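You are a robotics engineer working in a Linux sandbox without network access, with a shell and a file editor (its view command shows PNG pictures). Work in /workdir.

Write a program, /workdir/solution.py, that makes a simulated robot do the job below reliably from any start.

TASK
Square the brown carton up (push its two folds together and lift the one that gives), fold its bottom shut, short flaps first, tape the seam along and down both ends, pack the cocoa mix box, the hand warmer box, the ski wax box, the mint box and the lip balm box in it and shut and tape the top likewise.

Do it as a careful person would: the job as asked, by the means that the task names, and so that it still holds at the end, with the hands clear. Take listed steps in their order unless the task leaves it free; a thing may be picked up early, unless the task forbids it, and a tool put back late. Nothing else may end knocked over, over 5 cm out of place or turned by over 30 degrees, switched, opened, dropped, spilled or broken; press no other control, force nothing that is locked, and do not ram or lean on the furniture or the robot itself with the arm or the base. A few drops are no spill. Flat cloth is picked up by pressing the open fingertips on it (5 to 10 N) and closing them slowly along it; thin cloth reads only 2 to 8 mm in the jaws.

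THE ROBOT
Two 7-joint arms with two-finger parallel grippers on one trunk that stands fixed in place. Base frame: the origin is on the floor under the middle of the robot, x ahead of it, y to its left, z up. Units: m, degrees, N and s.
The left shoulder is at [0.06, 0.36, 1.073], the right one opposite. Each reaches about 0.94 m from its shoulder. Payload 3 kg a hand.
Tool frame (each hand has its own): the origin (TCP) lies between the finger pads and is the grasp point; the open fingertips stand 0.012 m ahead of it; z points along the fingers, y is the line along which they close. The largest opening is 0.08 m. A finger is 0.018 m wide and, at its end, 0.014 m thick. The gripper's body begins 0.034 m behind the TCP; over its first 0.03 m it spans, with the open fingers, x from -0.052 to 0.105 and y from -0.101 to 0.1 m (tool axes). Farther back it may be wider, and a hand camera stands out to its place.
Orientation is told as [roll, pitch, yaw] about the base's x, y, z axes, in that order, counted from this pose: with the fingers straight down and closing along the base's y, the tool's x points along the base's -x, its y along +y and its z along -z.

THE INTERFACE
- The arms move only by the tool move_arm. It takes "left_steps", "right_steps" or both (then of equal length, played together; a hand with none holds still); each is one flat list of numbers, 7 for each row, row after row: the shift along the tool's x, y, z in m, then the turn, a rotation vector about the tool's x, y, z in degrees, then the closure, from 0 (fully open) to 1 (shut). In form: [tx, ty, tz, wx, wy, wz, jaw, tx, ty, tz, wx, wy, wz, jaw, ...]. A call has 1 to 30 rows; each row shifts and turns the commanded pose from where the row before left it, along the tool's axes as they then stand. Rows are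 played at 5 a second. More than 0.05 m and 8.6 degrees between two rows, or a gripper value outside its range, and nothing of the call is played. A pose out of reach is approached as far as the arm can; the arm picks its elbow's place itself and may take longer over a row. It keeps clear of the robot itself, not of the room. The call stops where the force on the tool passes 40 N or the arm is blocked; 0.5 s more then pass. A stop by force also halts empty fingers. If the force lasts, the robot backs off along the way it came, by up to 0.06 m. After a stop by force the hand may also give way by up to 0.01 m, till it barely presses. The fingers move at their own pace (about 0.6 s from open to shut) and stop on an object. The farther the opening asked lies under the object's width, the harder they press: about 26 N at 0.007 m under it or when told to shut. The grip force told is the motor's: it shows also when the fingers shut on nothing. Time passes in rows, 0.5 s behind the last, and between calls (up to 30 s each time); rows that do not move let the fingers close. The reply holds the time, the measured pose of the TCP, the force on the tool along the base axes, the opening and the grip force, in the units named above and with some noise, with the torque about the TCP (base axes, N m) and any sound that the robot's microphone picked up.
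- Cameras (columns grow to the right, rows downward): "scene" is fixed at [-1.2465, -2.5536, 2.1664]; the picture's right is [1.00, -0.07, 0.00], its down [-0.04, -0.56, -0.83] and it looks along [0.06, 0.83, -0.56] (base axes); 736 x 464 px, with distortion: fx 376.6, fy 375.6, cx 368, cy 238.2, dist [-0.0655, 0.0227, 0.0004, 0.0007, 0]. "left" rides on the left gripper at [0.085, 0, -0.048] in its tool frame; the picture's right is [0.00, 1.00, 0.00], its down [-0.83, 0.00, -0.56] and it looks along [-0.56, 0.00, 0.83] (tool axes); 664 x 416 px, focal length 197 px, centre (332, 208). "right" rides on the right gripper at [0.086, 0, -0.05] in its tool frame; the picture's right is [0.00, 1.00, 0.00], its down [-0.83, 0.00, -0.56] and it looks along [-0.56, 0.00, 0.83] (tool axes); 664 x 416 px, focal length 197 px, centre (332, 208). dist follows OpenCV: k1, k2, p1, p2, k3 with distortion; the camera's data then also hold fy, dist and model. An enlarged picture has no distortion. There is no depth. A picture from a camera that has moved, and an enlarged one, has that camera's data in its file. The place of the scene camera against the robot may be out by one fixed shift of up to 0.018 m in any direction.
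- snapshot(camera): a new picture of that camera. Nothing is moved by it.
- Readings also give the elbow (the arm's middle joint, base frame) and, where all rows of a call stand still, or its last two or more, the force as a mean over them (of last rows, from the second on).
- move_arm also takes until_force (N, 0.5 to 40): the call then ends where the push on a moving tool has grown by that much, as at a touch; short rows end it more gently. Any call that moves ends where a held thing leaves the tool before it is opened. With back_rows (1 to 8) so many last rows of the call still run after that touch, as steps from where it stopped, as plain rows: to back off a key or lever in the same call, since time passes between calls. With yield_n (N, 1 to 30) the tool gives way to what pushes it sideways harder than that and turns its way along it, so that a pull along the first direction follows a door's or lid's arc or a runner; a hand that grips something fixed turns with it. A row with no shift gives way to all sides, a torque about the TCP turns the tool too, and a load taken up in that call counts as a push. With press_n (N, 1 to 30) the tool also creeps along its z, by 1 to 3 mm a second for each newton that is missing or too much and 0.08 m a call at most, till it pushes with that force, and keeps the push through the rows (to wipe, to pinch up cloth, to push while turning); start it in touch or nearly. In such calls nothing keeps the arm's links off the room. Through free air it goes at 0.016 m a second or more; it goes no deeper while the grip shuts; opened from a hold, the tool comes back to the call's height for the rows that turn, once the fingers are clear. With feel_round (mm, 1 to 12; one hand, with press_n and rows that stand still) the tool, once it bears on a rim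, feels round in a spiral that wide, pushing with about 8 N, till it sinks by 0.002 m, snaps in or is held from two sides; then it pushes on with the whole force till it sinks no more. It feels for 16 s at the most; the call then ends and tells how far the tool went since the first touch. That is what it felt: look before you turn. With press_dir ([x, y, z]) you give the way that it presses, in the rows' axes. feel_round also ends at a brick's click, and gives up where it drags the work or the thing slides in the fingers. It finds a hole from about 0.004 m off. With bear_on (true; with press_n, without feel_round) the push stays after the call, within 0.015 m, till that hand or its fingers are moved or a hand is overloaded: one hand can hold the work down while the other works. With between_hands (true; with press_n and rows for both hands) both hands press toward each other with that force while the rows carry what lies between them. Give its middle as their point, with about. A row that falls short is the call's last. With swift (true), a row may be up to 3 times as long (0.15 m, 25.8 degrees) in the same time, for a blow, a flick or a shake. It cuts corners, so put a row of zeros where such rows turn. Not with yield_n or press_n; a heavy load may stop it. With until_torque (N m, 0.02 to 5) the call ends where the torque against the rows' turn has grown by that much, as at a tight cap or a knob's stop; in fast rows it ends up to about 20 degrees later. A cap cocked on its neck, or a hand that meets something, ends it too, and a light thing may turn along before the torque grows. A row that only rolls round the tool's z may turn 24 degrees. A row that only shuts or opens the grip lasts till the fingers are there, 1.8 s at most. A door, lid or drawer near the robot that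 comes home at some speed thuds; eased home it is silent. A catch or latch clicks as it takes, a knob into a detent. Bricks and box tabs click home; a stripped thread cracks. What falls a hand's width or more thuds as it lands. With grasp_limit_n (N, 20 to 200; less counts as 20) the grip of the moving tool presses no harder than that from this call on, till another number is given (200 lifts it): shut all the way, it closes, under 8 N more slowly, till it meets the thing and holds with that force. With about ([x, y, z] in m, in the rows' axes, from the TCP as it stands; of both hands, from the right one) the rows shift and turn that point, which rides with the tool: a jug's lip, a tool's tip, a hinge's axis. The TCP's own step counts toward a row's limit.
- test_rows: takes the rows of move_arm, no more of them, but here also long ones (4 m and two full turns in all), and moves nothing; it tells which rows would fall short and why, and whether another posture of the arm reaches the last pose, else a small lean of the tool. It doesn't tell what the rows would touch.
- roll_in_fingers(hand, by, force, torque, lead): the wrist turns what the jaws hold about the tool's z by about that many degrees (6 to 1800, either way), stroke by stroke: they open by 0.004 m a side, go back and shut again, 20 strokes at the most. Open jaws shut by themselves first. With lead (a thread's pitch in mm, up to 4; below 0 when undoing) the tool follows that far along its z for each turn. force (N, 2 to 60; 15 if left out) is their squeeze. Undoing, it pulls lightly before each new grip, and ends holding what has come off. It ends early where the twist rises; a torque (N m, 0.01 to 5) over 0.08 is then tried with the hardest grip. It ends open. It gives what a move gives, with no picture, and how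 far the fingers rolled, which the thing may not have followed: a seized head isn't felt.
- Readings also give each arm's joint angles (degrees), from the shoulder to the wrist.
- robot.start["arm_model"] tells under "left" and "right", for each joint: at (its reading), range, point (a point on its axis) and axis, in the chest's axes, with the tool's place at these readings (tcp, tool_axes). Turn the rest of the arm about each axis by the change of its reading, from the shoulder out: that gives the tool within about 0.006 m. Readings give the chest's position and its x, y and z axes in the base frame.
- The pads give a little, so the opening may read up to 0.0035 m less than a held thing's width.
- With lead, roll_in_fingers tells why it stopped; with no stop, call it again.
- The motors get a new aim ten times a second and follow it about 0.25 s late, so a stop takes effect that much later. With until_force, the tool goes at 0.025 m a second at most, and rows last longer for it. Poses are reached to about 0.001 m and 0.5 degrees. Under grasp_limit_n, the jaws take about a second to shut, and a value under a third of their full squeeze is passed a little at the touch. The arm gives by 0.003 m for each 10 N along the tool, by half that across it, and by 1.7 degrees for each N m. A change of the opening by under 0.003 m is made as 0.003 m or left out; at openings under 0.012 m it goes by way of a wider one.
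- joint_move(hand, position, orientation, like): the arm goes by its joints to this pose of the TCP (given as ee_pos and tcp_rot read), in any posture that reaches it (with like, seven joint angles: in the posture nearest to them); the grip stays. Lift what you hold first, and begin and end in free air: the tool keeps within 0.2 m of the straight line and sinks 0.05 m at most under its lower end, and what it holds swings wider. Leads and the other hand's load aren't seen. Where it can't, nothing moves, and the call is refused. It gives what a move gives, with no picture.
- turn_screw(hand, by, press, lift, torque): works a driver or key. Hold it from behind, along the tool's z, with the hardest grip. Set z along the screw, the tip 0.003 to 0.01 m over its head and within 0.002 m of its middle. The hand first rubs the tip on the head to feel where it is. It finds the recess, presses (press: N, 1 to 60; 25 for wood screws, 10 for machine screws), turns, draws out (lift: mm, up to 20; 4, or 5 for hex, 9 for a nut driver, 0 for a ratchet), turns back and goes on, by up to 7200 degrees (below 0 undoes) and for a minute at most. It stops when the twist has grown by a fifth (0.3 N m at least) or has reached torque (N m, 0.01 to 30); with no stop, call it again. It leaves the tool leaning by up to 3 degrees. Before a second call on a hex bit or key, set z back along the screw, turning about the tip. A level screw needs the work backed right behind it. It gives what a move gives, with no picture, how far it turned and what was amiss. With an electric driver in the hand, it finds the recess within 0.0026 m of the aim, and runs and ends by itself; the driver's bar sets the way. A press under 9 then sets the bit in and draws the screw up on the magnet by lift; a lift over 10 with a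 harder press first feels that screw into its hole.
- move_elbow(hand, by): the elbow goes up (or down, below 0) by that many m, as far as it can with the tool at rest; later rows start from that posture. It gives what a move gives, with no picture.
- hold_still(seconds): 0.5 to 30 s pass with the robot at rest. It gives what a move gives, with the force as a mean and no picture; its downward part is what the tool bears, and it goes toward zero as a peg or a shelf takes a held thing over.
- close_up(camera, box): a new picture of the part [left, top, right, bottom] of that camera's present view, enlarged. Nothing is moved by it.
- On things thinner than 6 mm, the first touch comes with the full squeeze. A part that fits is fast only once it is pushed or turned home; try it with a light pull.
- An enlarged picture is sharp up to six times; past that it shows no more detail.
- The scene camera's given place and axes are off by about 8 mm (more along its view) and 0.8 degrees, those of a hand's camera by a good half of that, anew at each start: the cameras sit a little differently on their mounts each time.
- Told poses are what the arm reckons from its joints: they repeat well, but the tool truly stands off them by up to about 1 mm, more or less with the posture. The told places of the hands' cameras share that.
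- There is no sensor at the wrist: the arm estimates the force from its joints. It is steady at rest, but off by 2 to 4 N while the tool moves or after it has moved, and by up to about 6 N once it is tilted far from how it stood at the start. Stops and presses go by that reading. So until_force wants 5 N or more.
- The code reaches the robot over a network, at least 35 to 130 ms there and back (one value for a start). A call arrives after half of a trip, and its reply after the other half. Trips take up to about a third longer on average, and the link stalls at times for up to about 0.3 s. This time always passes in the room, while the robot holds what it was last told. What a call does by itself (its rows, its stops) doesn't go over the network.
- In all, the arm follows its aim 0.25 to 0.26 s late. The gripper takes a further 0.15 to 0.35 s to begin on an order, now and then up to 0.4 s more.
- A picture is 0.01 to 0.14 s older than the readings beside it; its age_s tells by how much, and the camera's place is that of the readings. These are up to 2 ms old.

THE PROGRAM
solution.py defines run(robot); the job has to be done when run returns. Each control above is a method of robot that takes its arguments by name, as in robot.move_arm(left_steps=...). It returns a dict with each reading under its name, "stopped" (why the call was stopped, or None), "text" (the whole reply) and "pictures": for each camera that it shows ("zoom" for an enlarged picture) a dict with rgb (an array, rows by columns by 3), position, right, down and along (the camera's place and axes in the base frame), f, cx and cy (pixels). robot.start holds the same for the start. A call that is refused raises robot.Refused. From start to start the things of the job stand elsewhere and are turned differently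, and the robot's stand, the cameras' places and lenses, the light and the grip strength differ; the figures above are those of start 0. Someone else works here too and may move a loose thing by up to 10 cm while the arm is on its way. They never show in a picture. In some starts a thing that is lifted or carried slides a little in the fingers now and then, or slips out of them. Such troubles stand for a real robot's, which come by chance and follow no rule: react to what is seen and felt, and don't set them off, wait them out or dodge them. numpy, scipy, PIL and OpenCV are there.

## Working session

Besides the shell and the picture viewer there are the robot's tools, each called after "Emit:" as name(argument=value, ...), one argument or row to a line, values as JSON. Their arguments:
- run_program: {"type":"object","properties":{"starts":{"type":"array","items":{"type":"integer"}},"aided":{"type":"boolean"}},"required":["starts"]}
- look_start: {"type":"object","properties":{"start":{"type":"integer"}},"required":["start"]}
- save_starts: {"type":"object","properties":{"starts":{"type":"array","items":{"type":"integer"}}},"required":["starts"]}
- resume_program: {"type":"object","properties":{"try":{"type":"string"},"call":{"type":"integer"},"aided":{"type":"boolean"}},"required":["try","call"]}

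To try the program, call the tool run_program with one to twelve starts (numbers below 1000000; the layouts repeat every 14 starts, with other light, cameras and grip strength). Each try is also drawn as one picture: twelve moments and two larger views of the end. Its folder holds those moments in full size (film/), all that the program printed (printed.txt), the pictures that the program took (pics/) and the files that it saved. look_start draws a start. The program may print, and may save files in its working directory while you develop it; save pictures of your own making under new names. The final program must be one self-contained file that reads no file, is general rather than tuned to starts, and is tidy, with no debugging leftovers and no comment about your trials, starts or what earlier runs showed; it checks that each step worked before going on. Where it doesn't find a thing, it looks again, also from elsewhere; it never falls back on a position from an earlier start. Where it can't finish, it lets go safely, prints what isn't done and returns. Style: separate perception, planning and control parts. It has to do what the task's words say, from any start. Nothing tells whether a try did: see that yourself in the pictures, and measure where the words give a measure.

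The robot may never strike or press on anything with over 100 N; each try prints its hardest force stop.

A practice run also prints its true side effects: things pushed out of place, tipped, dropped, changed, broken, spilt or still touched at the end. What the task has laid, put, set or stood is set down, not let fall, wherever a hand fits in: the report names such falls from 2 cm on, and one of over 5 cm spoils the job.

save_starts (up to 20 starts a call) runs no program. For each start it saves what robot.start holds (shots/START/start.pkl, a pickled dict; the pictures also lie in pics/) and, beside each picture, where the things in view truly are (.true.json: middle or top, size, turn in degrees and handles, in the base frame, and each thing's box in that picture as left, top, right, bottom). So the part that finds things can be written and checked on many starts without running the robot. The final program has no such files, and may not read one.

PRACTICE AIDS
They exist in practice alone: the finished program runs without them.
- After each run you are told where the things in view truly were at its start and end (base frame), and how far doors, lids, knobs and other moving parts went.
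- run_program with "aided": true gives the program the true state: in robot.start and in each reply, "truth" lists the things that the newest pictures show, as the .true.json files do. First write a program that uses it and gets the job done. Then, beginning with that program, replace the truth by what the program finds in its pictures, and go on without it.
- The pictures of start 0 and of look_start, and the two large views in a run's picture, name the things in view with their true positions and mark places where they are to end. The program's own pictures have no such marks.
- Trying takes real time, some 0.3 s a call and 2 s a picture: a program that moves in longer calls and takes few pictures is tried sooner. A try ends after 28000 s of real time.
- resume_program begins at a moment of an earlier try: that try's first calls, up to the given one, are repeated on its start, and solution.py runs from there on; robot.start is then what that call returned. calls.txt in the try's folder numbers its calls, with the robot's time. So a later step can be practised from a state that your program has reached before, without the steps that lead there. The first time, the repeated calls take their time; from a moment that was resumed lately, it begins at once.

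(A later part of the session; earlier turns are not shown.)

```bash
cd /workdir; cat dev/steps.py
```

```text
rad=np.radians
def cs(d): return np.cos(rad(d))
def sn(d): return np.sin(rad(d))
def square(b,hold=60):
    C,u,v=flat_frame(b)
    def RL(t): return frame(-Z*cs(t)-u*sn(t),v)
    def RR(t): return frame(-Z*cs(t)+u*sn(t),v)
    pl=C+0.122*u+0.014*Z; pr=C-0.277*u+0.015*Z
    b.go(left=(pl+0.08*Z,RL(0),0.5),right=(pr+0.08*Z,RR(20),0.5))
    b.go(left=(pl,),right=(pr,),step=0.015); rp(b,'down')
    b.go(right=(pr+0.03*u,),until_force=8); rp(b,'pushed')
    l0,Rl=b.cmd['left']; r0,Rr=b.pose('right')
    H=C+u*((l0-C)@u-0.009-0.225)+0.003*Z
    def folds(th,be): return H+0.222*(u*cs(be)+Z*sn(be)), H+0.151*(-u*cs(th-be)+Z*sn(th-be))
    fl,fr=folds(2,0); ol=Rl.T@(l0-fl); orr=Rr.T@(r0-fr)
    def hands(th,be,tl,tr,gap=0,sh=0):
        fl,fr=folds(th,be); d=unit(fl-fr)
        return (fl+gap*d+RL(tl)@ol+sh*u,RL(tl)),(fr+(0.003-gap)*d+RR(tr)@orr+sh*u,RR(tr))
    st=[np.array([2,0,0,20,0.,0])]
    def to(*a,n=4):
        a=np.array((a+(0,))[:6],float); w=[hands(*(st[0]+(a-st[0])*k/n)) for k in range(1,n+1)]; st[0]=a
        b.go(left=[x[0] for x in w],right=[x[1] for x in w],step=0.012); rp(b,str(a.tolist()))
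    to(2,0,0,20,-0.005,n=2); to(15,0,0,20,-0.006);to(30,0,0,20,-0.006); to(50,0,0,15,-0.004)
    to(70,14,15,20,0); to(90,25,28,22,0); to(120,40,35,25,0); to(133,48,42,32,0)
    b.take(b.r.hold_still(seconds=hold))
    to(133,48,42,32,0,0.06)
    to(120,52,32,36,0,0.06); to(105,58,14,42,0,0.06); to(92,66,0,48,0,0.06); to(84,74,0,54,0,0.06)
    l,r=b.cmd['left'][0],b.cmd['right'][0]
    for k in range(1,4):
        b.go(right=(r-0.005*k*u,),step=0.002); rp(b,f'out {k}')
    b.go(left=(l+0.04*u,),right=(r-0.04*u+0.02*Z,),step=0.01); rp(b,'free')
    b.go(left=(l+0.08*u,),right=(r-0.07*u+0.12*Z,)); rp(b,'free')
    return u,v
def lying(b):
    t=T(b,'brown carton inside'); a=rad(t['yaw']); u=-np.array([np.cos(a),np.sin(a),0]); v=np.cross(u,Z)
    C=np.array(t['top'])+0.0445*v; C[2]=0.74
    return C,u,v
def sq_poses(G,n,half,roll,al=20):
    """hands on both sides of G along n (n points to the left hand); roll 0: camera up"""
    out={}
    for h,s in (('left',1),('right',-1)):
        up=rot(n,roll)@Z; inn=-s*n
        z=inn*cs(al)-up*sn(al); x=up*cs(al)+inn*sn(al); R=np.column_stack([x,np.cross(z,x),z])
        out[h]=(G-inn*(half+0.012*cs(al)+0.009*sn(al)),R)
    return out
def defl(b): return {h:(b.pose(h)[0]-b.cmd[h][0]).round(4).tolist() for h in ('left','right')}
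def grip_poses(G,B,half,roll,al=20):
    """B: columns (away, to the left hand, up) of the gripped walls"""
    n=B[:,1]; out={}
    for h,s in (('left',1),('right',-1)):
        up=rot(n,roll)@B[:,2]; inn=-s*n
        z=inn*cs(al)-up*sn(al); x=up*cs(al)+inn*sn(al); R=np.column_stack([x,np.cross(z,x),z])
        out[h]=(G-inn*(half+0.012*cs(al)+0.009*sn(al)),R)
    return out
def flip(b,c0,B0,g,roll0,c1,B1,lift,jaw=0.25,half=0.0765,pre=0.007,al=20,skew=0,fine=False):
    """c0,B0: middle and axes before; g: grip offset in B0; afterwards the middle is at c1, axes B1 turned by 90"""
    n=B0[:,1]; hz=c0[2]-0.74
    def gp(h,sk=skew):
        Bs=rot(B0[:,0],-sk)@B0; foot=c0-hz*Z-n*hz*np.tan(rad(skew))
        G=foot+Bs@(g+[0,0,hz/cs(skew)])
        return {k:(p+s*h*n,R) for s,(k,(p,R)) in zip((1,-1),grip_poses(G,Bs,0,roll0,al).items())}
    P=gp(half+0.03)
    b.go(left=(P['left'][0]+0.04*Z+0.03*n,P['left'][1],jaw),right=(P['right'][0]+0.04*Z-0.03*n,P['right'][1],jaw)); rp(b,'pre')
    b.go(**P,step=0.02); rp(b,'beside'); rep(b,'','left'); rep(b,'','right')
    b.go(**gp(half+0.003),step=0.005); rp(b,'near')
    b.go(**gp(half-pre),step=0.002); rp(b,'squeezed'); print(defl(b))
    zoom(b,'scene',c0,0.3)
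    if skew:
        b.go(**gp(half-pre,0),step=0.005,turn=3); rp(b,'squared'); print(defl(b))
        c0=c0-n*hz*np.tan(rad(skew))+Z*hz*(1/cs(skew)-1)
    w=[]; rv=Rot.from_matrix(B1@B0.T).as_rotvec()
    for k in range(0,11):
        c=c0+(c1-c0)*k/10; c[2]=0.74+lift
        B=Rot.from_rotvec(rv*k/10).as_matrix()@B0@rot(Y,9*k)
        w.append(grip_poses(c+B@g,B,half-pre,roll0,al))
    b.go(left=w[0]['left'],right=w[0]['right'],step=0.015); rp(b,'lifted'); print(defl(b))
    if fine:
        for x in w[1:]: b.go(**x,turn=5); zl,zr=b.pose('left')[1][:,2],b.pose('right')[1][:,2]; rp(b,f'turn {zl.round(3)} {zr.round(3)} {zl@zr:.3f}')
    else: b.go(left=[x['left'] for x in w[1:]],right=[x['right'] for x in w[1:]],turn=5)
    rp(b,'turned'); rep(b,'','left'); rep(b,'','right'); print(defl(b))
    zoom(b,'scene',c0,0.3)
    G1=c1+B@g+0.001*Z
    b.go(**grip_poses(G1,B,half-pre,roll0,al),step=0.008); rp(b,'lowered')
    b.go(**grip_poses(G1,B,half+0.025,roll0,al),step=0.004); rp(b,'released')
    zoom(b,'scene',c0,0.3)
    b.go(**grip_poses(G1+0.05*Z,B,half+0.08,roll0,al))
def carton(b):
    """middle, axes (long, toward the front wall, toward the bottom) and fold angle, from the truth"""
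    f=T(b,'brown carton'); return f
def walls(b):
    return {k:np.array(T(b,f'brown carton {k} wall')['centre']) for k in ('left','right','back') if T(b,f'brown carton {k} wall')}
def outline(jaw_gap):
    """points on the fingers and the palm, tool frame"""
    P=[]
    for d in np.linspace(0,0.046,24):
        t=0.014+0.012*max(d-0.012,0)/0.034; w=0.009+0.0015*d/0.046
        for s in (1,-1):
            for y in (jaw_gap/2,jaw_gap/2+t):
                for x in (w,-w): P.append((x,s*y,0.012-d))
    return np.array(P)
def on_flap(H,inw,th,r,R,gap,finger,side):
    """TCP so that the finger (0: both) bears on the flap at radius r; side +1: on its outer face"""
    e=Z*cs(th)+inw*sn(th); m=side*(Z*sn(th)-inw*cs(th))
    P=outline(gap)
    if finger: P=P[P[:,1]*finger>0]
    tip=P[P[:,2]>0.0119].mean(0)
    Q=(P-tip)@R.T; k=(r+Q@e<0.076)
    return H+r*e+m*(0.002-(Q[k]@m).min())-R@tip
def leanR(a,n,s,lam,pitch=0):
    return rot(n,-pitch)@rot(a,-s*lam)@np.column_stack([-a,n,-Z])
def spread(b,c,a,to):
    n=np.cross(Z,a); W={'left':[],'right':[]}
    plan=[(5,30,.105),(5,30,0.055),(0,30,0.055),(-15,30,0.055),(-30,30,0.055),(-45,25,0.052),(-60,20,0.05),(-75,10,0.045),(-90,0,0.04),(-105,0,0.04),(-120,0,0.04)]
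    for h,s in (('left',1),('right',-1)):
        H=c+s*0.077*n+0.051*Z
        for th,lam,r in plan:
            if th<to: break
            R=leanR(a,n,s,lam); p=on_flap(H,-s*n,min(th,0),min(r,0.055),R,0.08,-s,-1)
            if th>0: p=p-s*n*0.008+Z*(r-0.055)
            W[h].append((p,R,0.))
    b.go(**{h:(w[0][0]+0.03*Z+s*0.02*n,w[0][1],0.) for s,(h,w) in zip((1,-1),W.items())}); rp(b,'above')
    for k in range(len(W['left'])):
        b.go(**{h:w[k] for h,w in W.items()},step=0.008); rp(b,f'spread {plan[k]}')
        if k==2: zoom(b,'scene',c,0.25)
    zoom(b,'scene',c,0.25)
    b.go(**{h:(w[-1][0]+0.12*Z,) for h,w in W.items()},step=0.02); rp(b,'up')
def fold_short(b,c,a,to=128):
    n=np.cross(Z,a); W={'left':[],'right':[]}
    plan=[(0,0.055),(15,0.055),(30,0.055),(45,0.052),(60,0.048),(75,0.04),(90,0.033),(105,0.032),(118,0.032),(128,0.032)]
    for h,s,pitch in (('left',-1,30),('right',1,0)):
        H=c+s*0.1115*a+0.047*Z; R=leanR(a,n,0,0,pitch)
        W[h]=[(on_flap(H,-s*a,th,r,R,0.02,0,1),R,0.75) for th,r in plan if th<=to]
    pre={h:W[h][0][0]+s*0.012*a for h,s in (('left',-1),('right',1))}
    b.go(**{h:(pre[h]+0.07*Z+s*0.15*n,W[h][0][1],0.75) for h,s in (('left',1),('right',-1))})
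    b.go(**{h:(pre[h]+0.07*Z,) for h in W}); rp(b,'above'); rep(b,'','left'); rep(b,'')
    b.go(**{h:(pre[h],) for h in W},step=0.015); rp(b,'beside')
    for k in range(len(W['left'])):
        b.go(**{h:w[k] for h,w in W.items()},step=0.006); rp(b,f'short {plan[k]}')
    zoom(b,'scene',c,0.25)
    b.go(**{h:(w[-1][0]+0.10*Z,) for h,w in W.items()},step=0.02); rp(b,'up')
    b.go(**{h:(W[h][-1][0]+0.10*Z+s*0.2*n,) for h,s in (('left',1),('right',-1))}); rp(b,'away')
    zoom(b,'scene',c,0.25)
def fold_long(b,c,a,th0=-45):
    n=np.cross(Z,a); W={'left':[],'right':[]}
    plan=[(th,lam,r) for th,lam,r in [(-75,55,.055),(-60,55,.055),(-45,55,.055),(-30,55,0.055),(-15,55,0.055),(0,55,0.055),(15,55,0.055),(30,55,0.055),(45,55,0.052),(60,58,0.048),(75,60,0.042),(85,60,0.038),(92,60,0.036),(98,60,0.036)] if th>=th0]
    for h,s in (('left',1),('right',-1)):
        H=c+s*0.077*n+0.051*Z
        for th,lam,r in plan:
            R=leanR(a,n,s,lam); W[h].append((on_flap(H,-s*n,th,r,R,0.0,0,1),R,1.))
    b.go(**{h:(w[0][0]+0.07*Z+s*0.05*n,w[0][1],1.) for s,(h,w) in zip((1,-1),W.items())}); rp(b,'above')
    b.go(**{h:(w[0][0]+s*0.03*n,) for s,(h,w) in zip((1,-1),W.items())},step=0.02); rp(b,'beside')
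    for k in range(len(plan)):
        b.go(**{h:w[k] for h,w in W.items()},step=0.008); rp(b,f'long {plan[k]}')
        if b.last['stopped']: break
        if plan[k][0]==45: zoom(b,'scene',c,0.25)
    zoom(b,'scene',c,0.25)
    b.go(**{h:(b.cmd[h][0]+0.07*Z+s*0.05*n,) for s,h in zip((1,-1),W)},step=0.015); rp(b,'up')
    b.go(**{h:(b.cmd[h][0]+0.04*Z+s*0.1*n,leanR(a,n,s,0)) for s,h in zip((1,-1),W)}); rp(b,'away')
    zoom(b,'scene',c,0.25)
def rp(b,tag):
    L=b.last
    s={t['name'].replace('brown carton ','').replace(' flap','').replace(' bottom','B').replace(' top','T').replace('ack','').replace('ront','').replace('eft','').replace('ight',''):round(t['now']) for t in b.truth if 'now' in t and abs(t['now'])>1 and t['name'] not in('brown carton right wall','brown carton back wall')}
    t=T(b,'brown carton')
    print(tag,'|',' '.join(f"{h[0]}{np.round(np.array(L[h+'_ee_pos'])*1000).astype(int).tolist()} F{np.round(L[h+'_force']).astype(int).tolist()}".replace(', ',',') for h in ('left','right')),' '.join(f'{k}{v}' for k,v in sorted(s.items())),t and (t['centre'],t['yaw'],t['tilt']),(L['stopped'] or '')[:70])
def long_way(c,a,s,th0):
    n=np.cross(Z,a); H=c+s*0.077*n+0.051*Z
    plan=[p for p in [(-75,55,.058),(-60,55,.058),(-45,55,.058),(-30,55,0.06),(-15,55,0.06),(0,55,0.058),(15,55,0.055),(30,55,0.052),(45,55,0.049),(60,58,0.046),(75,60,0.044),(85,60,0.042),(92,60,0.042),(100,60,0.042)] if p[0]>=th0]
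    return plan,[(on_flap(H,-s*n,th,r,leanR(a,n,s,lam),0.0,0,1),leanR(a,n,s,lam),1.) for th,lam,r in plan]
def shut_long(b,c,a,th0=-45):
    n=np.cross(Z,a)
    RA=rot(a,8)@np.column_stack([-n,-a,-Z]); pA=c-0.02*n+(0.049+0.012)*Z
    plan,W=long_way(c,a,1,th0)
    b.go(right=(pA+0.09*Z-0.1*n,RA,0.),left=(W[0][0]+0.07*Z+0.05*n,W[0][1],1.))
    b.go(right=(pA+0.06*Z,),left=(W[0][0]+0.03*n,)); rp(b,'above')
    b.go(right=(pA-0.004*Z,),step=0.008); rp(b,'shorts held'); zoom(b,'scene',c,0.25)
    for p,w in zip(plan,W):
        b.go(left=w,step=0.008); rp(b,f'left {p}')
        if b.last['stopped']: return
    zoom(b,'scene',c,0.25)
    plan,W=long_way(c,a,-1,th0)
    b.go(right=[(pA+0.08*Z-0.01*n,),(pA+0.10*Z-0.15*n,)],step=0.02); rp(b,'out')
    b.go(right=[(W[0][0]+0.12*Z-0.05*n,leanR(a,n,0,0),1.),(W[0][0]+0.07*Z-0.05*n,W[0][1]),(W[0][0]-0.03*n,)]); rp(b,'beside')
    for p,w in zip(plan,W):
        b.go(right=w,step=0.008); rp(b,f'right {p}')
        if b.last['stopped']: return
    zoom(b,'scene',c,0.25)
    HS=((1,'left'),(-1,'right'))
    b.go(**{h:(b.cmd[h][0]+0.06*Z+s*0.04*n,) for s,h in HS},step=0.015); rp(b,'up')
    b.go(**{h:(b.cmd[h][0]+0.06*Z+s*0.12*n,leanR(a,n,s,0)) for s,h in HS}); rp(b,'away')
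    zoom(b,'scene',c,0.25)
def fork(b,c,a,along=-0.075,pitch=30,deep=0.008):
    n=np.cross(Z,a); R=leanR(a,n,0,0,pitch); top=c+along*a+0.053*Z
    low=0.012*cs(pitch)+0.009*sn(pitch)
    b.go(left=(top+0.11*Z,R,0.)); rp(b,'over')
    for h,gap in ((0.045,0.08),(0.03,0.07),(0.015,0.06),(0.005,0.055),(0,0.055),(-deep,0.055)):
        b.go(left=(top+(h+low)*Z,R,1-gap/0.08),step=0.006); rp(b,f'fork {h}')
    zoom(b,'scene',c,0.25)
GRIP=np.array([-0.18,0.0325,0]); RG=np.diag([-1.,1,-1])
def gunpose(roller,d,phi):
    G=np.column_stack([d,np.cross(Z,d),Z])@rot(Y,phi)@rot(X,90)
    return roller+G@GRIP,G@RG
def take_gun(b):
    t=T(b,'red tape gun') or dict(centre=[0.712,-0.542,0.769],yaw=4.); G=rot(Z,t['yaw']); r=np.array(t['centre'])+G@[0.1415,-0.0505,0]
    p=r+G@GRIP; R=G@RG
    b.go(right=(p+0.25*Z,R,0.2)); b.go(right=(p+0.05*Z,)); b.go(right=(p,),step=0.012); b.go(right=(None,None,1.)); rep(b,'gun')
    b.go(right=(p+0.25*Z,),step=0.02); rep(b,'lifted')
    return p,R
def standing(b,c):
    zoom(b,'scene',c,0.25); f=T(b,'brown carton'); a=rot(Z,f['yaw'])@X; a*=np.sign(a[0]); W=walls(b); n=np.cross(Z,a)
    fc=np.array(f['centre']); c=(fc+W['back'])/2 if 'back' in W else fc-0.077*n*np.sign((fc-c)@n)
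    print('carton',c,f['yaw']); return c,a
def gunrep(b,tag):
    p,R=b.pose('right'); G=R@RG; r=p-G@GRIP; t=T(b,'red tape gun')
    rp(b,f"{tag} roller{np.round(r*1000).astype(int).tolist()} d{np.round((p-b.cmd['right'][0])*1000,1).tolist()} M{b.last['right_ft_torque']}")
    x=[l for l in b.last['text'].split('\n') if not l.startswith(('left','right','chest','time')) and l.strip()]
    if x: print('   TEXT',x)
def snap(b,cam='scene'): return b.take(b.r.snapshot(camera=cam))['pictures'][cam]
HOLD=[GRIP,RG]
def gunpose(roller,d,phi):
    G=np.column_stack([d,np.cross(Z,d),Z])@rot(Y,phi)@rot(X,90)
    return roller+G@HOLD[0],G@HOLD[1]
def take_gun(b,pitch=4,al=-0.178):
    t=T(b,'red tape gun') or dict(centre=[0.712,-0.542,0.769],yaw=4.); G=rot(Z,t['yaw']); r=np.array(t['centre'])+G@[0.1415,-0.0505,0]
    p=r+G@[al,0.0325,0]; R=G@rot(Y,-pitch)@RG
    b.go(right=(p+0.25*Z,R,0.4)); b.go(right=(p+0.05*Z,)); b.go(right=(p+0.003*Z,),step=0.012)
    b.go(right=(p-0.02*Z,),step=0.001,until_force=10); rep(b,'touch')
    b.go(right=(None,None,1.)); p,R=b.pose('right'); HOLD[:]=[G.T@(p-r),G.T@R]; print('HOLD',HOLD[0].tolist(),HOLD[1].tolist())
    b.go(right=(p+0.25*Z,),step=0.02); gunrep(b,'lifted',1)
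    return p,R
def gunrep(b,tag,look=0):
    if look: snap(b,'right')
    p,R=b.pose('right'); G=R@HOLD[1].T; r=p-G@HOLD[0]; t=T(b,'red tape gun'); L=b.last; e=''
    if t and look: e=f" ERR{np.round(G.T@(np.array(t['handles'][0])-r)*1000-[-235,33,0]).tolist()}{np.round(G.T@(np.array(t['centre'])-r)*1000-[-141.5,50.5,0]).tolist()}"
    k=T(b,'brown carton')
    print(f"{tag} roller{np.round(r*1000).astype(int).tolist()} F{L['right_force']} M{L['right_ft_torque']} w{L['right_grip_width']} LF{L['left_force']}{e}",k and (k['centre'],k['yaw'],k['tilt']),{t['name'][13:]:round(t['now']) for t in b.truth if 'now' in t and ('front' in t['name'] or 'back' in t['name']) and 'flap' in t['name'] and abs(t['now'])>3 and abs(t['now']-90)>1},L['stopped'] or '')
def calib(b):
    snap(b,'right'); t=T(b,'red tape gun'); p,R=b.pose('right'); G=R@HOLD[1].T
    h,c=np.array(t['handles'][0]),np.array(t['centre']); h0,c0=np.array([-0.235,0.033,0]),np.array([-0.1415,0.0505,0])
    u0=unit(G@(c0-h0)); u1=unit(c-h); ax=np.cross(u0,u1); G=Rot.from_rotvec(ax).as_matrix()@G
    r=(h+c)/2-G@(h0+c0)/2; HOLD[:]=[G.T@(p-r),G.T@R]; print('calib',np.degrees(R.T@ax).round(1),HOLD[0].round(4).tolist(),HOLD[1].round(5).tolist())
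def side_hold(b,c,a,along=0.0,deep=0.009):
    n=np.cross(Z,a); R=leanR(a,n,1,55); H=c+along*a+0.077*n+0.051*Z
    p=on_flap(H,-n,90,0.022,R,0.0,0,1); p0,R0=b.pose('left')
    b.go(left=(p0+0.04*Z-0.01*a,),step=0.01); rp(b,'fork up')
    b.go(left=[(p0+0.05*Z+0.12*n,None,1.),(p+0.04*Z+0.05*n,R),(p+0.015*Z,)]); b.go(left=(p-deep*Z,),step=0.005); rp(b,'side hold')
def put_gun(b):
    t=dict(centre=[0.712,-0.542,0.769],yaw=4.); G=rot(Z,t['yaw']); r=np.array(t['centre'])+G@[0.1415,-0.0505,0]
    p=r+G@HOLD[0]; R=G@HOLD[1]
    b.go(right=(p+0.3*Z,R)); b.go(right=(p+0.03*Z,)); gunrep(b,'over')
    b.go(right=(p-0.01*Z,),step=0.002,until_force=8); gunrep(b,'down')
    b.go(right=(None,None,0.4)); b.go(right=(p+0.05*Z,),step=0.015); b.go(right=(p+0.25*Z,)); snap(b,'right'); print(T(b,'red tape gun'))
def press_out(b,c,a,ths,hold):
    n=np.cross(Z,a); HS=(('left',1),('right',-1))
    for th in ths:
        W={}
        for h,s in HS:
            lam=np.interp(-th,[60,100,170],[0,0,30]); R=leanR(a,n,s,lam); H=c+s*0.077*n+0.051*Z
            W[h]=(on_flap(H,-s*n,th,0.045,R,0.0,0,-1),R,1.)
        if th==ths[0]: b.go(**{h:(w[0]+0.06*Z,w[1],1.) for h,w in W.items()})
        b.go(**W,step=0.008)
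    rp(b,f'out {th}')
    if hold: b.take(b.r.hold_still(seconds=hold))
    b.go(**{h:[(b.cmd[h][0]+s*0.04*n,),(b.cmd[h][0]+s*0.06*n+0.03*Z,),(b.cmd[h][0]+s*0.05*n+0.13*Z,)] for h,s in HS},step=0.02); zoom(b,'scene',c,0.25); rp(b,'rest')
BOX={'cocoa mix box':(.105,.052,.036),'hand warmer box':(.1,.052,.036),'ski wax box':(.095,.045,.028),'mint box':(.08,.046,.024),'lip balm box':(.075,.04,.022)}
def boxrep(b,name,tag,cam):
    snap(b,cam); t=T(b,name); L=b.last
    print(tag,name,t and (t['centre'],t['yaw'],t['tilt'],t['foot_top_z']),np.round(L[cam+'_ee_pos'],3).tolist(),'F',L[cam+'_force'],'w',L[cam+'_grip_width'],L[cam+'_grasp_force'],L['stopped'] or '')
def pick(b,h,name,cen,yaw,off,pitch,deep=0.003):
    Lb,Wb,Hb=BOX[name]; G=rot(Z,yaw); p=np.array(cen)+G@[off,0,Hb/2-deep]; R=G@rot(Y,-pitch)@R0; j=1-(Wb+0.022)/0.08
    b.go(**{h:(b.cmd[h][0]*[1,1,0]+1.05*Z,)}); b.go(**{h:(p*[1,1,0]+1.0*Z,R,j)}); b.go(**{h:(p+0.05*Z,)}); b.go(**{h:(p,)},step=0.012); boxrep(b,name,'at',h)
    b.go(**{h:(None,None,1.)},grasp_limit_n=20); boxrep(b,name,'shut',h)
    b.go(**{h:(p+0.04*Z,)},step=0.012); b.go(**{h:(p*[1,1,0]+1.02*Z,)}); boxrep(b,name,'up',h)
def drop(b,h,name,c,a,pa,pn,z,pitch=0):
    n=np.cross(Z,a); R=leanR(a,n,0,0,pitch); p=c+pa*a+pn*n; p[2]=z; Wb=BOX[name][1]
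    b.go(**{h:(p*[1,1,0]+1.02*Z,R)}); b.go(**{h:(p+0.03*Z,)},step=0.02); b.go(**{h:(p,)},step=0.004,until_force=6); boxrep(b,name,'down',h); zoom(b,'scene',c,0.2)
    b.go(**{h:(None,None,1-(Wb+0.008)/0.08)}); boxrep(b,name,'open',h)
    b.go(**{h:(p*[1,1,0]+1.02*Z,)},step=0.03); boxrep(b,name,'left',h)
def place(b,h,name,c,a,side,at,zs,off,lean,pitch,deep=0.003):
    """side +1: far stack; at: final middle along a; off: TCP behind the middle"""
    Lb,Wb,Hb=BOX[name]; e=side*a; n=np.cross(Z,e); R=leanR(e,n,0,0,pitch); th=lean+pitch
    x=abs(at)-Lb/2+(Lb/2+off)*cs(th)-(Hb-deep)*sn(th); z=zs+(Lb/2+off)*sn(th)+(Hb-deep)*cs(th)
    zmin=0.847-0.034*cs(pitch)+0.02*sn(pitch); print('gap',max(0,zmin-z),'x',x); z=max(z+0.001,zmin)
    p=c*[1,1,0]+x*e+z*Z
    b.go(**{h:(p*[1,1,0]+1.03*Z-0.01*e,R)}); b.go(**{h:(p+0.05*Z,)},step=0.02); b.go(**{h:(p,)},step=0.005,until_force=8); boxrep(b,name,'down',h); zoom(b,'scene',c,0.2)
    b.go(**{h:(None,None,1-(Wb+0.008)/0.08)}); boxrep(b,name,'open',h)
    b.go(**{h:(p*[1,1,0]+1.03*Z-0.02*e,)},step=0.03); boxrep(b,name,'left',h)
def slide(b,h,name,cen,yaw,pitch,d,dyaw,pre=0.006):
    Hb=BOX[name][2]; cen=np.array(cen)*[1,1,0]+(0.74+Hb)*Z; R=rot(Z,yaw)@rot(Y,-pitch)@R0; low=0.012*cs(pitch)+0.009*sn(abs(pitch))
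    b.go(**{h:(cen+0.25*Z-0.1*X,R,0.6)}); b.go(**{h:(cen+0.04*Z,)})
    p=cen+(low-pre)*Z; b.go(**{h:(p,)},step=0.006); boxrep(b,name,'press',h)
    b.go(**{h:(p+d,rot(Z,dyaw)@R)},step=0.01,turn=5); boxrep(b,name,'slid',h)
    b.go(**{h:(b.cmd[h][0]+0.1*Z,)}); boxrep(b,name,'end',h); return T(b,name)
def outline(jaw_gap):
    P=[]
    for d in np.linspace(0,0.046,24):
        t=np.interp(d,[0.015,0.032],[0.0145,0.0265]); w=0.009+0.0015*d/0.046
        for s in (1,-1):
            for y in (jaw_gap/2,jaw_gap/2+t):
                for x in (w,-w): P.append((x,s*y,0.012-d))
    return np.array(P)
def fold_short(b,c,a,to=128,hold=0):
    n=np.cross(Z,a); W={'left':[],'right':[]}
    plan=[p for p in [(0,0.055),(15,0.055),(30,0.055),(45,0.052),(60,0.048),(75,0.04),(90,0.036),(105,0.036)] if p[0]<to]+[(to,0.036)]
    for h,s,pitch in (('left',-1,30),('right',1,0)):
        H=c+s*0.1115*a+0.047*Z; R=leanR(a,n,0,0,pitch)
        W[h]=[(on_flap(H,-s*a,th,r,R,0.02,0,1),R,0.75) for th,r in plan]
    pre={h:W[h][0][0]+s*0.012*a for h,s in (('left',-1),('right',1))}
    b.go(**{h:(pre[h]+0.07*Z+s*0.15*n,W[h][0][1],0.75) for h,s in (('left',1),('right',-1))})
    b.go(**{h:(pre[h]+0.07*Z,) for h in W}); rp(b,'above')
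    b.go(**{h:(pre[h],) for h in W},step=0.015); rp(b,'beside')
    b.go(**W,step=0.006); zoom(b,'scene',c,0.25); rp(b,'short')
    if hold: b.take(b.r.hold_still(seconds=hold))
    b.go(**{h:(w[-1][0]+0.10*Z,) for h,w in W.items()},step=0.02); rp(b,'up')
    b.go(**{h:(W[h][-1][0]+0.10*Z+s*0.2*n,) for h,s in (('left',1),('right',-1))}); zoom(b,'scene',c,0.25); rp(b,'away')
def long_way(c,a,s,th0):
    n=np.cross(Z,a); H=c+s*0.077*n+0.051*Z
    plan=[p for p in [(-105,55,.06),(-90,55,.06),(-75,55,.058),(-60,55,.058),(-45,55,.058),(-30,55,0.06),(-15,55,0.06),(0,55,0.058),(15,55,0.055),(30,55,0.052),(45,55,0.049),(60,58,0.046),(75,60,0.044),(85,60,0.042),(92,60,0.042),(100,60,0.042)] if p[0]>=th0]
    return plan,[(on_flap(H,-s*n,th,r,leanR(a,n,s,lam),0.0,0,1),leanR(a,n,s,lam),1.) for th,lam,r in plan]
def long_way(c,a,s,th0):
    n=np.cross(Z,a); H=c+s*0.077*n+0.051*Z
    plan=[p for p in [(-100,42,.066),(-88,45,.066),(-75,48,.064),(-60,52,.061),(-45,55,.06),(-30,55,0.06),(-15,55,0.06),(0,55,0.058),(15,55,0.055),(30,55,0.052),(45,55,0.049),(60,58,0.046),(75,60,0.044),(85,60,0.042),(92,60,0.042),(102,60,0.042)] if p[0]>=th0]
    return plan,[(on_flap(H,-s*n,th,r,leanR(a,n,s,lam),0.0,0,1),leanR(a,n,s,lam),1.) for th,lam,r in plan]
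BODY=np.array([(x,y,z) for x in (-.02,.02) for y in (-.102,.102) for z in (-.034,-.1)]+[(-.055,0,-.047),(.099,0,-.053),(.112,0,-.073)])
_go=Bot.go
def safe_go(s,step=0.04,turn=8,**kw):
    for h in ('left','right'):
        if h in kw:
            p,R=s.cmd[h]
            for w in kw[h] if isinstance(kw[h],list) else [kw[h]]:
                if w[0] is not None: p=np.array(w[0])
                if len(w)>1 and w[1] is not None: R=w[1]
                z=(p+BODY@R.T)[:,2].min()
                if z<0.746: print('TABLE',h,p,z); raise SystemExit
    return _go(s,step,turn,**kw)
Bot.go=safe_go
def tape(b,c,a):
    far=c+0.1135*a+0.053*Z; near=c-0.1135*a+0.053*Z; O=[far]; n=np.cross(Z,a)
    def to(s,h,phi,step=0.005): b.go(right=gunpose(O[0]+s*a+(h+0.003)*Z,a,phi),step=step,turn=6); gunrep(b,f'{s} {h} {phi}')
    b.go(right=gunpose(far+0.035*a+0.1*Z-0.25*n,a,100)); to(0.035,0.08,100,0.03); to(0.035,-0.05,100,0.015); to(0.007,-0.05,100,0.003); to(0.007,0,100)
    to(0.006,0.008,97); to(0.0,0.014,92); to(-0.008,0.016,85); to(-0.015,0.014,80); to(-0.02,0.010,75); to(-0.03,0.008,75); to(-0.09,0.008,75)
    side_hold(b,c,a,deep=0.006); O[0]=near
    to(0.06,0.008,65,0.01); to(0.01,0.008,52,0.01)
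    for s,h,phi in ((0,0.009,48),(-0.006,0.008,44),(-0.010,0.003,40),(-0.010,-0.004,36),(-0.007,-0.012,33),(-0.006,-0.02,30),(-0.006,-0.05,30),(-0.006,-0.05,46),(-0.006,-0.05,52)): to(s,h,phi)
    to(-0.05,-0.05,52,0.01); to(-0.05,0.08,52,0.03); b.go(right=(b.cmd['right'][0]-0.25*n+0.05*Z,),left=(b.cmd['left'][0]+0.08*Z,)); zoom(b,'scene',c,0.2)
```

```bash
cd /workdir; cat dev/kin.py dev/truth.py dev/tools.py dev/m.py dev/last.sh dev/show.sh; tail -30 solution.py; cat runs/040_start5/log.txt | head -60; ls runs/040_start5 runs/037_start5 runs/036_start5
```

```text
import pickle,numpy as np,sys
sys.path.insert(0,'/workdir/dev')
from base0 import *
import builtins; print=builtins.print
np.set_printoptions(suppress=True,precision=3,linewidth=200)
M=pickle.load(open('/workdir/shots/0/start.pkl','rb'))['arm_model']; CH=np.array([0,0,1.073])
def rodr(a,t):
    K=np.array([[0,-a[2],a[1]],[a[2],0,-a[0]],[-a[1],a[0],0]]); return np.eye(3)+np.sin(t)*K+(1-np.cos(t))*K@K
class Arm:
    def __init__(s,h):
        m=M[h]; s.at=np.array(m['at']); s.rng=np.array(m['range']); s.pt=np.array(m['point'])+CH
        s.ax=np.array([unit(a) for a in m['axis']]); s.tcp=np.array(m['tcp'])+CH; s.R=Rot.from_matrix(np.array(m['tool_axes']).T).as_matrix()
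    def fk(s,q):
        R=np.eye(3); t=np.zeros(3); P=[];A=[]
        for i in range(7):
            P.append(R@s.pt[i]+t); A.append(R@s.ax[i])
            Q=rodr(s.ax[i],np.radians(q[i]-s.at[i])); t=t+R@(s.pt[i]-Q@s.pt[i]); R=R@Q
        return R@s.tcp+t,R@s.R,np.array(P),np.array(A)
    def ik(s,p,R,q,it=60):
        q=np.array(q,float); mid=s.rng.mean(1); half=(s.rng[:,1]-s.rng[:,0])/2
        for k in range(it):
            pp,RR,P,A=s.fk(q); e=np.r_[p-pp,0.3*Rot.from_matrix(R@RR.T).as_rotvec()]
            J=np.vstack([np.cross(A,pp-P).T,0.3*A.T]); Ji=J.T@np.linalg.inv(J@J.T+1e-4*np.eye(6))
            x=(q-mid)/half; g=-0.1*(x**7)-0.004*np.radians(q-s.at)*np.array([1,0,3,0,1,0,0])
            d=Ji@e+(np.eye(7)-np.linalg.pinv(J)@J)@g*(k<it-8); d*=min(1,0.3/np.abs(d).max())
            q=np.clip(q+np.degrees(d),s.rng[:,0],s.rng[:,1])
        pp,RR,P,A=s.fk(q)
        return q,np.linalg.norm(p-pp)+0.3*Rot.from_matrix(R@RR.T).magnitude(),P
    def follow(s,ways,q=None,verbose=True,tags=None):
        q=s.at.copy() if q is None else q; p,R=s.fk(q)[:2]; out=[]
        for n,(p1,R1,*_) in enumerate(ways):
            rv=Rot.from_matrix(R.T@R1).as_rotvec(); k=int(max(np.linalg.norm(p1-p)/0.05,np.linalg.norm(rv)/0.25))+1
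            for i in range(1,k+1): q,e,P=s.ik(p+(p1-p)*i/k,R@Rot.from_rotvec(rv*i/k).as_matrix(),q,12 if i<k else 40)
            p,R=np.array(p1),R1; mg=np.minimum(q-s.rng[:,0],s.rng[:,1]-q)
            out.append((q.copy(),e,mg.min(),P))
            if verbose: print(tags[n] if tags else n,'tcp',p,'q',q.round(0),'err %.3f'%e,'margin %.0f j%d'%(mg.min(),mg.argmin()+1),'wrist',P[4],'elbow',P[3])
        return out
L,Rt=Arm('left'),Arm('right')
import json,glob,pickle,numpy as np
def truth(n):
    T={}
    for f in glob.glob(f'/workdir/shots/{n}/pics/*.true.json'):
        d=json.load(open(f)); d=d if isinstance(d,list) else d.get('things',d)
        for t in d: T[t['name']]=t
    return T
def start(n): return pickle.load(open(f'/workdir/shots/{n}/start.pkl','rb'))
import json,cv2,numpy as np,pickle,sys
sys.path.insert(0,'/workdir/dev')
from base0 import *
def load(f):
    f=f.replace('.png','')
    p=json.load(open(f+'.json')); p['rgb']=cv2.imread(f+'.png')[:,:,::-1].copy()
    for k in ('position','right','down','along'): p[k]=np.array(p[k])
    return p
def ortho(pic,o,ex,ey,xr,yr,res=0.0005,grid=0.01):
    xs=np.arange(xr[0],xr[1],res); ys=np.arange(yr[1],yr[0],-res)
    X,Y=np.meshgrid(xs,ys); P=np.array(o)+X[...,None]*np.array(ex)+Y[...,None]*np.array(ey)
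    uv=project(pic,P.reshape(-1,3)).reshape(*X.shape,2).astype(np.float32)
    im=cv2.remap(pic['rgb'],uv[...,0]-0.5,uv[...,1]-0.5,cv2.INTER_CUBIC)
    if grid:
        for gx in np.arange(np.ceil(xr[0]/grid),xr[1]/grid):
            for gy in np.arange(np.ceil(yr[0]/grid),yr[1]/grid):
                c=(int(round((gx*grid-xr[0])/res)),int(round((yr[1]-gy*grid)/res)))
                big=gx%5==0 and gy%5==0
                cv2.circle(im,c,2 if big else 1,(0,255,255) if not big else (0,0,255),-1)
                if big: cv2.putText(im,f'{gx*grid*1000:.0f},{gy*grid*1000:.0f}',(c[0]+3,c[1]-3),0,0.35,(0,0,255),1)
    return im
def wr(f,im): cv2.imwrite(f,np.ascontiguousarray(im[:,:,::-1]))
import sys,cv2,numpy as np,os
# montage: m.py out cols [scale] files...   (hand pictures are turned by 180 if name ends with @)
out=sys.argv[1]; cols=int(sys.argv[2]); sc=float(sys.argv[3]); ims=[]
for f in sys.argv[4:]:
    fl=f.endswith('@'); f=f.rstrip('@')
    im=cv2.imread(f)
    if im is None: continue
    if fl: im=im[::-1,::-1].copy()
    im=cv2.resize(im,None,fx=sc,fy=sc,interpolation=cv2.INTER_AREA if sc<1 else cv2.INTER_CUBIC)
    cv2.putText(im,os.path.basename(f)[:-4],(3,14),0,0.5,(0,0,0),3); cv2.putText(im,os.path.basename(f)[:-4],(3,14),0,0.5,(0,255,255),1); ims.append(im)
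h=max(i.shape[0] for i in ims); w=max(i.shape[1] for i in ims)
rows=(len(ims)+cols-1)//cols
M=np.zeros((rows*h,cols*w,3),np.uint8)
for k,i in enumerate(ims): M[k//cols*h:k//cols*h+i.shape[0],k%cols*w:k%cols*w+i.shape[1]]=i
cv2.imwrite(out,M); print(M.shape)
#!/bin/bash
# newest run folder
ls -d /workdir/runs/*/ | sort -V | tail -${1:-1} | head -1
#!/bin/bash
cd /workdir; P=$(dev/last.sh); echo $P; cat $P/log.txt $P/printed.txt | cut -c1-${W:-260}
python3 dev/m.py v/a.png ${1:-3} ${2:-0.7} $(ls $P/pics/*.png | grep -v 000_ | sort )
    plan=[p for p in [(-100,42,.066),(-88,45,.066),(-75,48,.064),(-60,52,.061),(-45,55,.06),(-30,55,0.06),(-15,55,0.06),(0,55,0.058),(15,55,0.055),(30,55,0.052),(45,55,0.049),(60,58,0.046),(75,60,0.044),(85,60,0.042),(92,60,0.042),(102,60,0.042)] if p[0]>=th0]
    return plan,[(on_flap(H,-s*n,th,r,leanR(a,n,s,lam),0.0,0,1),leanR(a,n,s,lam),1.) for th,lam,r in plan]
BODY=np.array([(x,y,z) for x in (-.02,.02) for y in (-.102,.102) for z in (-.034,-.1)]+[(-.055,0,-.047),(.099,0,-.053),(.112,0,-.073)])
_go=Bot.go
def safe_go(s,step=0.04,turn=8,**kw):
    for h in ('left','right'):
        if h in kw:
            p,R=s.cmd[h]
            for w in kw[h] if isinstance(kw[h],list) else [kw[h]]:
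                if w[0] is not None: p=np.array(w[0])
                if len(w)>1 and w[1] is not None: R=w[1]
                z=(p+BODY@R.T)[:,2].min()
                if z<0.746: print('TABLE',h,p,z); raise SystemExit
    return _go(s,step,turn,**kw)
Bot.go=safe_go
def tape(b,c,a):
    far=c+0.1135*a+0.053*Z; near=c-0.1135*a+0.053*Z; O=[far]; n=np.cross(Z,a)
    def to(s,h,phi,step=0.005): b.go(right=gunpose(O[0]+s*a+(h+0.003)*Z,a,phi),step=step,turn=6); gunrep(b,f'{s} {h} {phi}')
    b.go(right=gunpose(far+0.035*a+0.1*Z-0.25*n,a,100)); to(0.035,0.08,100,0.03); to(0.035,-0.05,100,0.015); to(0.007,-0.05,100,0.003); to(0.007,0,100)
    to(0.006,0.008,97); to(0.0,0.014,92); to(-0.008,0.016,85); to(-0.015,0.014,80); to(-0.02,0.010,75); to(-0.03,0.008,75); to(-0.09,0.008,75)
    side_hold(b,c,a,deep=0.006); O[0]=near
    to(0.06,0.008,65,0.01); to(0.01,0.008,52,0.01)
    for s,h,phi in ((0,0.009,48),(-0.006,0.008,44),(-0.010,0.003,40),(-0.010,-0.004,36),(-0.007,-0.012,33),(-0.006,-0.02,30),(-0.006,-0.05,30),(-0.006,-0.05,46),(-0.006,-0.05,52)): to(s,h,phi)
    to(-0.05,-0.05,52,0.01); to(-0.05,0.08,52,0.03); b.go(right=(b.cmd['right'][0]-0.25*n+0.05*Z,),left=(b.cmd['left'][0]+0.08*Z,)); zoom(b,'scene',c,0.2)
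def run(robot):
    b=Bot(robot); SCENE[0]=snap(b); c,a=standing(b,np.array([0.66,-0.0605,0.792])); n=np.cross(Z,a)
    b.go(left=(np.array([0.55,0.25,1.05]),R0),right=(np.array([0.55,-0.35,1.05]),R0))
    fold_short(b,c,a,108,12)
    shut_long(b,c,a,-105); zoom(b,'scene',c,0.25); rp(b,'rest')
    c,a=standing(b,c); fork(b,c,a,pitch=40); take_gun(b,10); tape(b,c,a); put_gun(b)
at cocoa mix box ([0.803, 0.141, 0.758], 126.0, 0, [0.74, 0.776]) [0.783, 0.169, 0.773] F [-1.4, -0.4, 1.5] w 0.0737 0.1 
shut cocoa mix box ([0.803, 0.141, 0.758], 126.0, 0, [0.74, 0.776]) [0.783, 0.169, 0.773] F [-1.9, -0.3, 1.4] w 0.0509 15.9 
up cocoa mix box ([0.803, 0.141, 1.005], 126.0, 0, [0.987, 1.023]) [0.783, 0.169, 1.02] F [-2.8, -0.5, -1.2] w 0.0509 15.8 
gap 0.010750645601047215 x 0.06685552872826378
down cocoa mix box ([0.7, -0.071, 0.798], -14.0, 25, [0.759, 0.837]) [0.724, -0.077, 0.826] F [-2.3, 0.1, 0.0] w 0.0509 15.7 
open cocoa mix box ([0.711, -0.076, 0.765], -13.0, 0, [0.747, 0.783]) [0.724, -0.077, 0.826] F [-2.6, 0.5, 1.2] w 0.06 0.1 
left cocoa mix box ([0.711, -0.076, 0.765], -13.0, 0, [0.747, 0.783]) [0.705, -0.072, 1.032] F [-1.3, -0.1, 0.4] w 0.06 0.1 
at hand warmer box ([0.748, 0.326, 0.758], 120.0, 0, [0.74, 0.776]) [0.748, 0.326, 0.773] F [-2.0, -0.9, 1.7] w 0.0741 0.0 
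shut hand warmer box ([0.749, 0.326, 0.758], 120.0, 0, [0.74, 0.776]) [0.748, 0.326, 0.773] F [-2.3, -0.6, 2.0] w 0.0509 16.2 
up hand warmer box ([0.749, 0.326, 1.004], 120.0, 0, [0.986, 1.022]) [0.749, 0.326, 1.02] F [-2.0, -1.5, -1.2] w 0.0509 15.5 
gap 0 x 0.050576238879435076
down hand warmer box ([0.711, -0.074, 0.807], 165.0, 4, [0.786, 0.828]) [0.71, -0.074, 0.822] F [-2.2, -0.5, -0.3] w 0.0509 15.5 
open hand warmer box ([0.712, -0.075, 0.801], 165.0, 0, [0.783, 0.819]) [0.71, -0.074, 0.822] F [-1.4, -1.4, 1.1] w 0.06 0.1 
left hand warmer box ([0.712, -0.075, 0.801], 165.0, 0, [0.783, 0.819]) [0.69, -0.068, 1.032] F [-2.4, -0.9, 0.3] w 0.06 0.0 
SHORT left [0.673 0.176 0.808] [0.5904 0.1763 0.9847] ['left hand out of reach, approached as far as the arm can: row 2 (row 2: joint 2, 7 at its end (1 is at the shoulder); short by 0.039 m and 1.0 degrees)', "left joints allow a turn about the tool's z of: [320.0, 0.0]"]
SHORT left [0.673 0.176 0.774] [0.6237 0.1799 0.8967] ["left joints allow a turn about the tool's z of: [320.0, 0.0]"]
press ski wax box ([0.673, 0.176, 0.754], -122.0, 0, [0.74, 0.768]) [0.624, 0.18, 0.897] F [-2.4, 0.0, 2.7] w 0.0319 0.1 
SHORT left [0.673 0.256 0.774] [0.6237 0.1799 0.8966] ['left hand out of reach, approached as far as the arm can: row 1 (row 1: joint 2, 7 at its end (1 is at the shoulder); short by 0.009 m and 2.0 degrees)', "left joints allow a turn about the tool's z of: [320.0, 0.0]"]
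slid ski wax box ([0.673, 0.176, 0.754], -122.0, 0, [0.74, 0.768]) [0.624, 0.18, 0.897] F [-2.4, -0.1, 2.6] w 0.0319 0.1 
end ski wax box ([0.673, 0.176, 0.754], -122.0, 0, [0.74, 0.768]) [0.623, 0.18, 0.997] F [-1.6, -0.2, 0.0] w 0.0319 0.0 
at ski wax box ([0.673, 0.176, 0.754], -122.0, 0, [0.74, 0.768]) [0.69, 0.203, 0.765] F [-2.2, -0.8, 2.4] w 0.0673 0.0 
shut ski wax box ([0.673, 0.176, 0.754], -123.0, 0, [0.74, 0.768]) [0.69, 0.202, 0.765] F [-2.5, 0.6, 2.2] w 0.0441 16.1 
up ski wax box ([0.673, 0.177, 1.009], -123.0, 0, [0.995, 1.023]) [0.69, 0.203, 1.02] F [-2.0, -1.4, -0.7] w 0.0441 16.1 
gap 0.021382053991265915 x 0.07398601252589619
SHORT left [ 0.59819426 -0.0439392   1.03      ] [0.6324 0.0495 1.0263] ['left hand out of reach, approached as far as the arm can: row 9 (row 9: joint 7 at its end (1 is at the shoulder); short by 0.005 m and 2.0 degrees)', "left joints allow a turn about the tool's z of: [330.0, 0.0]"]
SHORT left [ 0.588535   -0.04135101  0.8746379 ] [0.6291 0.0428 1.0168] ['left hand out of reach, approached as far as the arm can: row 1 (row 1: joint 7 at its end (1 is at the shoulder); short by 0.007 m and 0.0 degrees)', "left joints allow a turn about the tool's z of: [330.0, 0.0]"]
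SHORT left [ 0.588535   -0.04135101  0.8246379 ] [0.6167 0.0254 0.9789] ['left hand out of reach, approached as far as the arm can: row 2 (row 2: joint 7 at its end (1 is at the shoulder); short by 0.003 m and 0.0 degrees)', "left joints allow a turn about the tool's z of: [330.0, 0.0]"]
down ski wax box ([0.629, 0.002, 0.96], -59.0, 18, [0.93, 0.989]) [0.617, 0.025, 0.979] F [-1.4, 0.3, 1.0] w 0.0441 15.4 
open ski wax box ([0.607, -0.073, 0.77], -4.0, 90, [0.747, 0.792]) [0.617, 0.025, 0.979] F [-1.4, 0.3, 2.0] w 0.0532 0.1 
SHORT left [ 0.60785352 -0.04652739  1.03      ] [0.6165 0.0245 0.98  ] ['left hand out of reach, approached as far as the arm can: row 1 (row 1: joint 7 at its end (1 is at the shoulder); short by 0.029 m and 0.0 degrees)', "left joints allow a turn about the tool's z of: [320.0, 0.0]"]
left ski wax box ([0.607, -0.073, 0.77], -4.0, 90, [0.747, 0.792]) [0.616, 0.024, 0.98] F [-0.9, 0.8, 1.8] w 0.0532 0.1 
at mint box ([0.762, -0.386, 0.752], -169.0, 0, [0.74, 0.764]) [0.771, -0.383, 0.76] F [1.1, 0.0, -1.4] w 0.0673 0.1 
shut mint box ([0.762, -0.386, 0.752], -169.0, 0, [0.74, 0.764]) [0.771, -0.384, 0.76] F [0.9, -1.0, -1.1] w 0.0448 16.2 
up mint box ([0.762, -0.386, 1.011], -169.0, 0, [0.999, 1.023]) [0.771, -0.384, 1.019] F [1.1, -1.5, -1.7] w 0.0448 15.8 
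gap 0.01110950820102563 x 0.05786109136730048
down mint box ([0.611, -0.048, 0.812], -15.0, 14, [0.791, 0.834]) [0.604, -0.046, 0.822] F [0.6, -2.2, 2.4] w 0.0448 15.8 
open mint box ([0.609, -0.032, 0.77], -27.0, 90, [0.747, 0.793]) [0.604, -0.045, 0.82] F [-0.2, -1.0, -0.7] w 0.054 0.1 
left mint box ([0.609, -0.032, 0.77], -27.0, 90, [0.747, 0.793]) [0.623, -0.051, 1.031] F [-0.7, -0.1, 0.5] w 0.054 0.1 
press lip balm box ([0.858, -0.359, 0.751], 71.0, 0, [0.74, 0.762]) [0.857, -0.358, 0.777] F [-1.8, -0.2, 9.4] w 0.0331 0.4 
slid lip balm box ([0.78, -0.359, 0.751], 42.0, 0, [0.74, 0.762]) [0.778, -0.358, 0.777] F [1.9, -0.3, 9.6] w 0.0331 0.1 
end lip balm box ([0.778, -0.36, 0.751], 42.0, 0, [0.74, 0.762]) [0.776, -0.359, 0.871] F [-1.3, 0.1, -2.6] w 0.0331 0.0 
at lip balm box ([0.778, -0.36, 0.751], 42.0, 0, [0.74, 0.762]) [0.777, -0.36, 0.76] F [0.0, 0.6, -0.2] w 0.0619 0.1 
shut lip balm box ([0.778, -0.359, 0.751], 42.0, 0, [0.74, 0.762]) [0.777, -0.36, 0.76] F [0.2, 0.6, -0.5] w 0.0391 16.0 
up lip balm box ([0.778, -0.36, 1.012], 42.0, 0, [1.001, 1.024]) [0.777, -0.361, 1.021] F [0.4, 0.7, -1.5] w 0.0391 15.7 
gap 0 x 0.050583278883605025
down lip balm box ([0.607, -0.046, 0.816], 165.0, 4, [0.802, 0.83]) [0.61, -0.047, 0.824] F [-0.4, -1.4, -0.6] w 0.0391 15.7 
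open lip balm box ([0.606, -0.047, 0.804], 164.0, 2, [0.792, 0.816]) [0.61, -0.047, 0.824] F [-0.4, -1.3, -0.3] w 0.0479 0.0 
left lip balm box ([0.606, -0.047, 0.804], 164.0, 2, [0.792, 0.816]) [0.63, -0.053, 1.032] F [0.4, -0.6, -1.9] w 0.0479 0.1 
runs/036_start5:
calls.txt
film.png
log.txt
printed.txt
solution.py

runs/037_start5:
calls.txt
film.png
log.txt
printed.txt
solution.py

runs/040_start5:
calls.txt
film
film.png
log.txt
pics
printed.txt
solution.py
```

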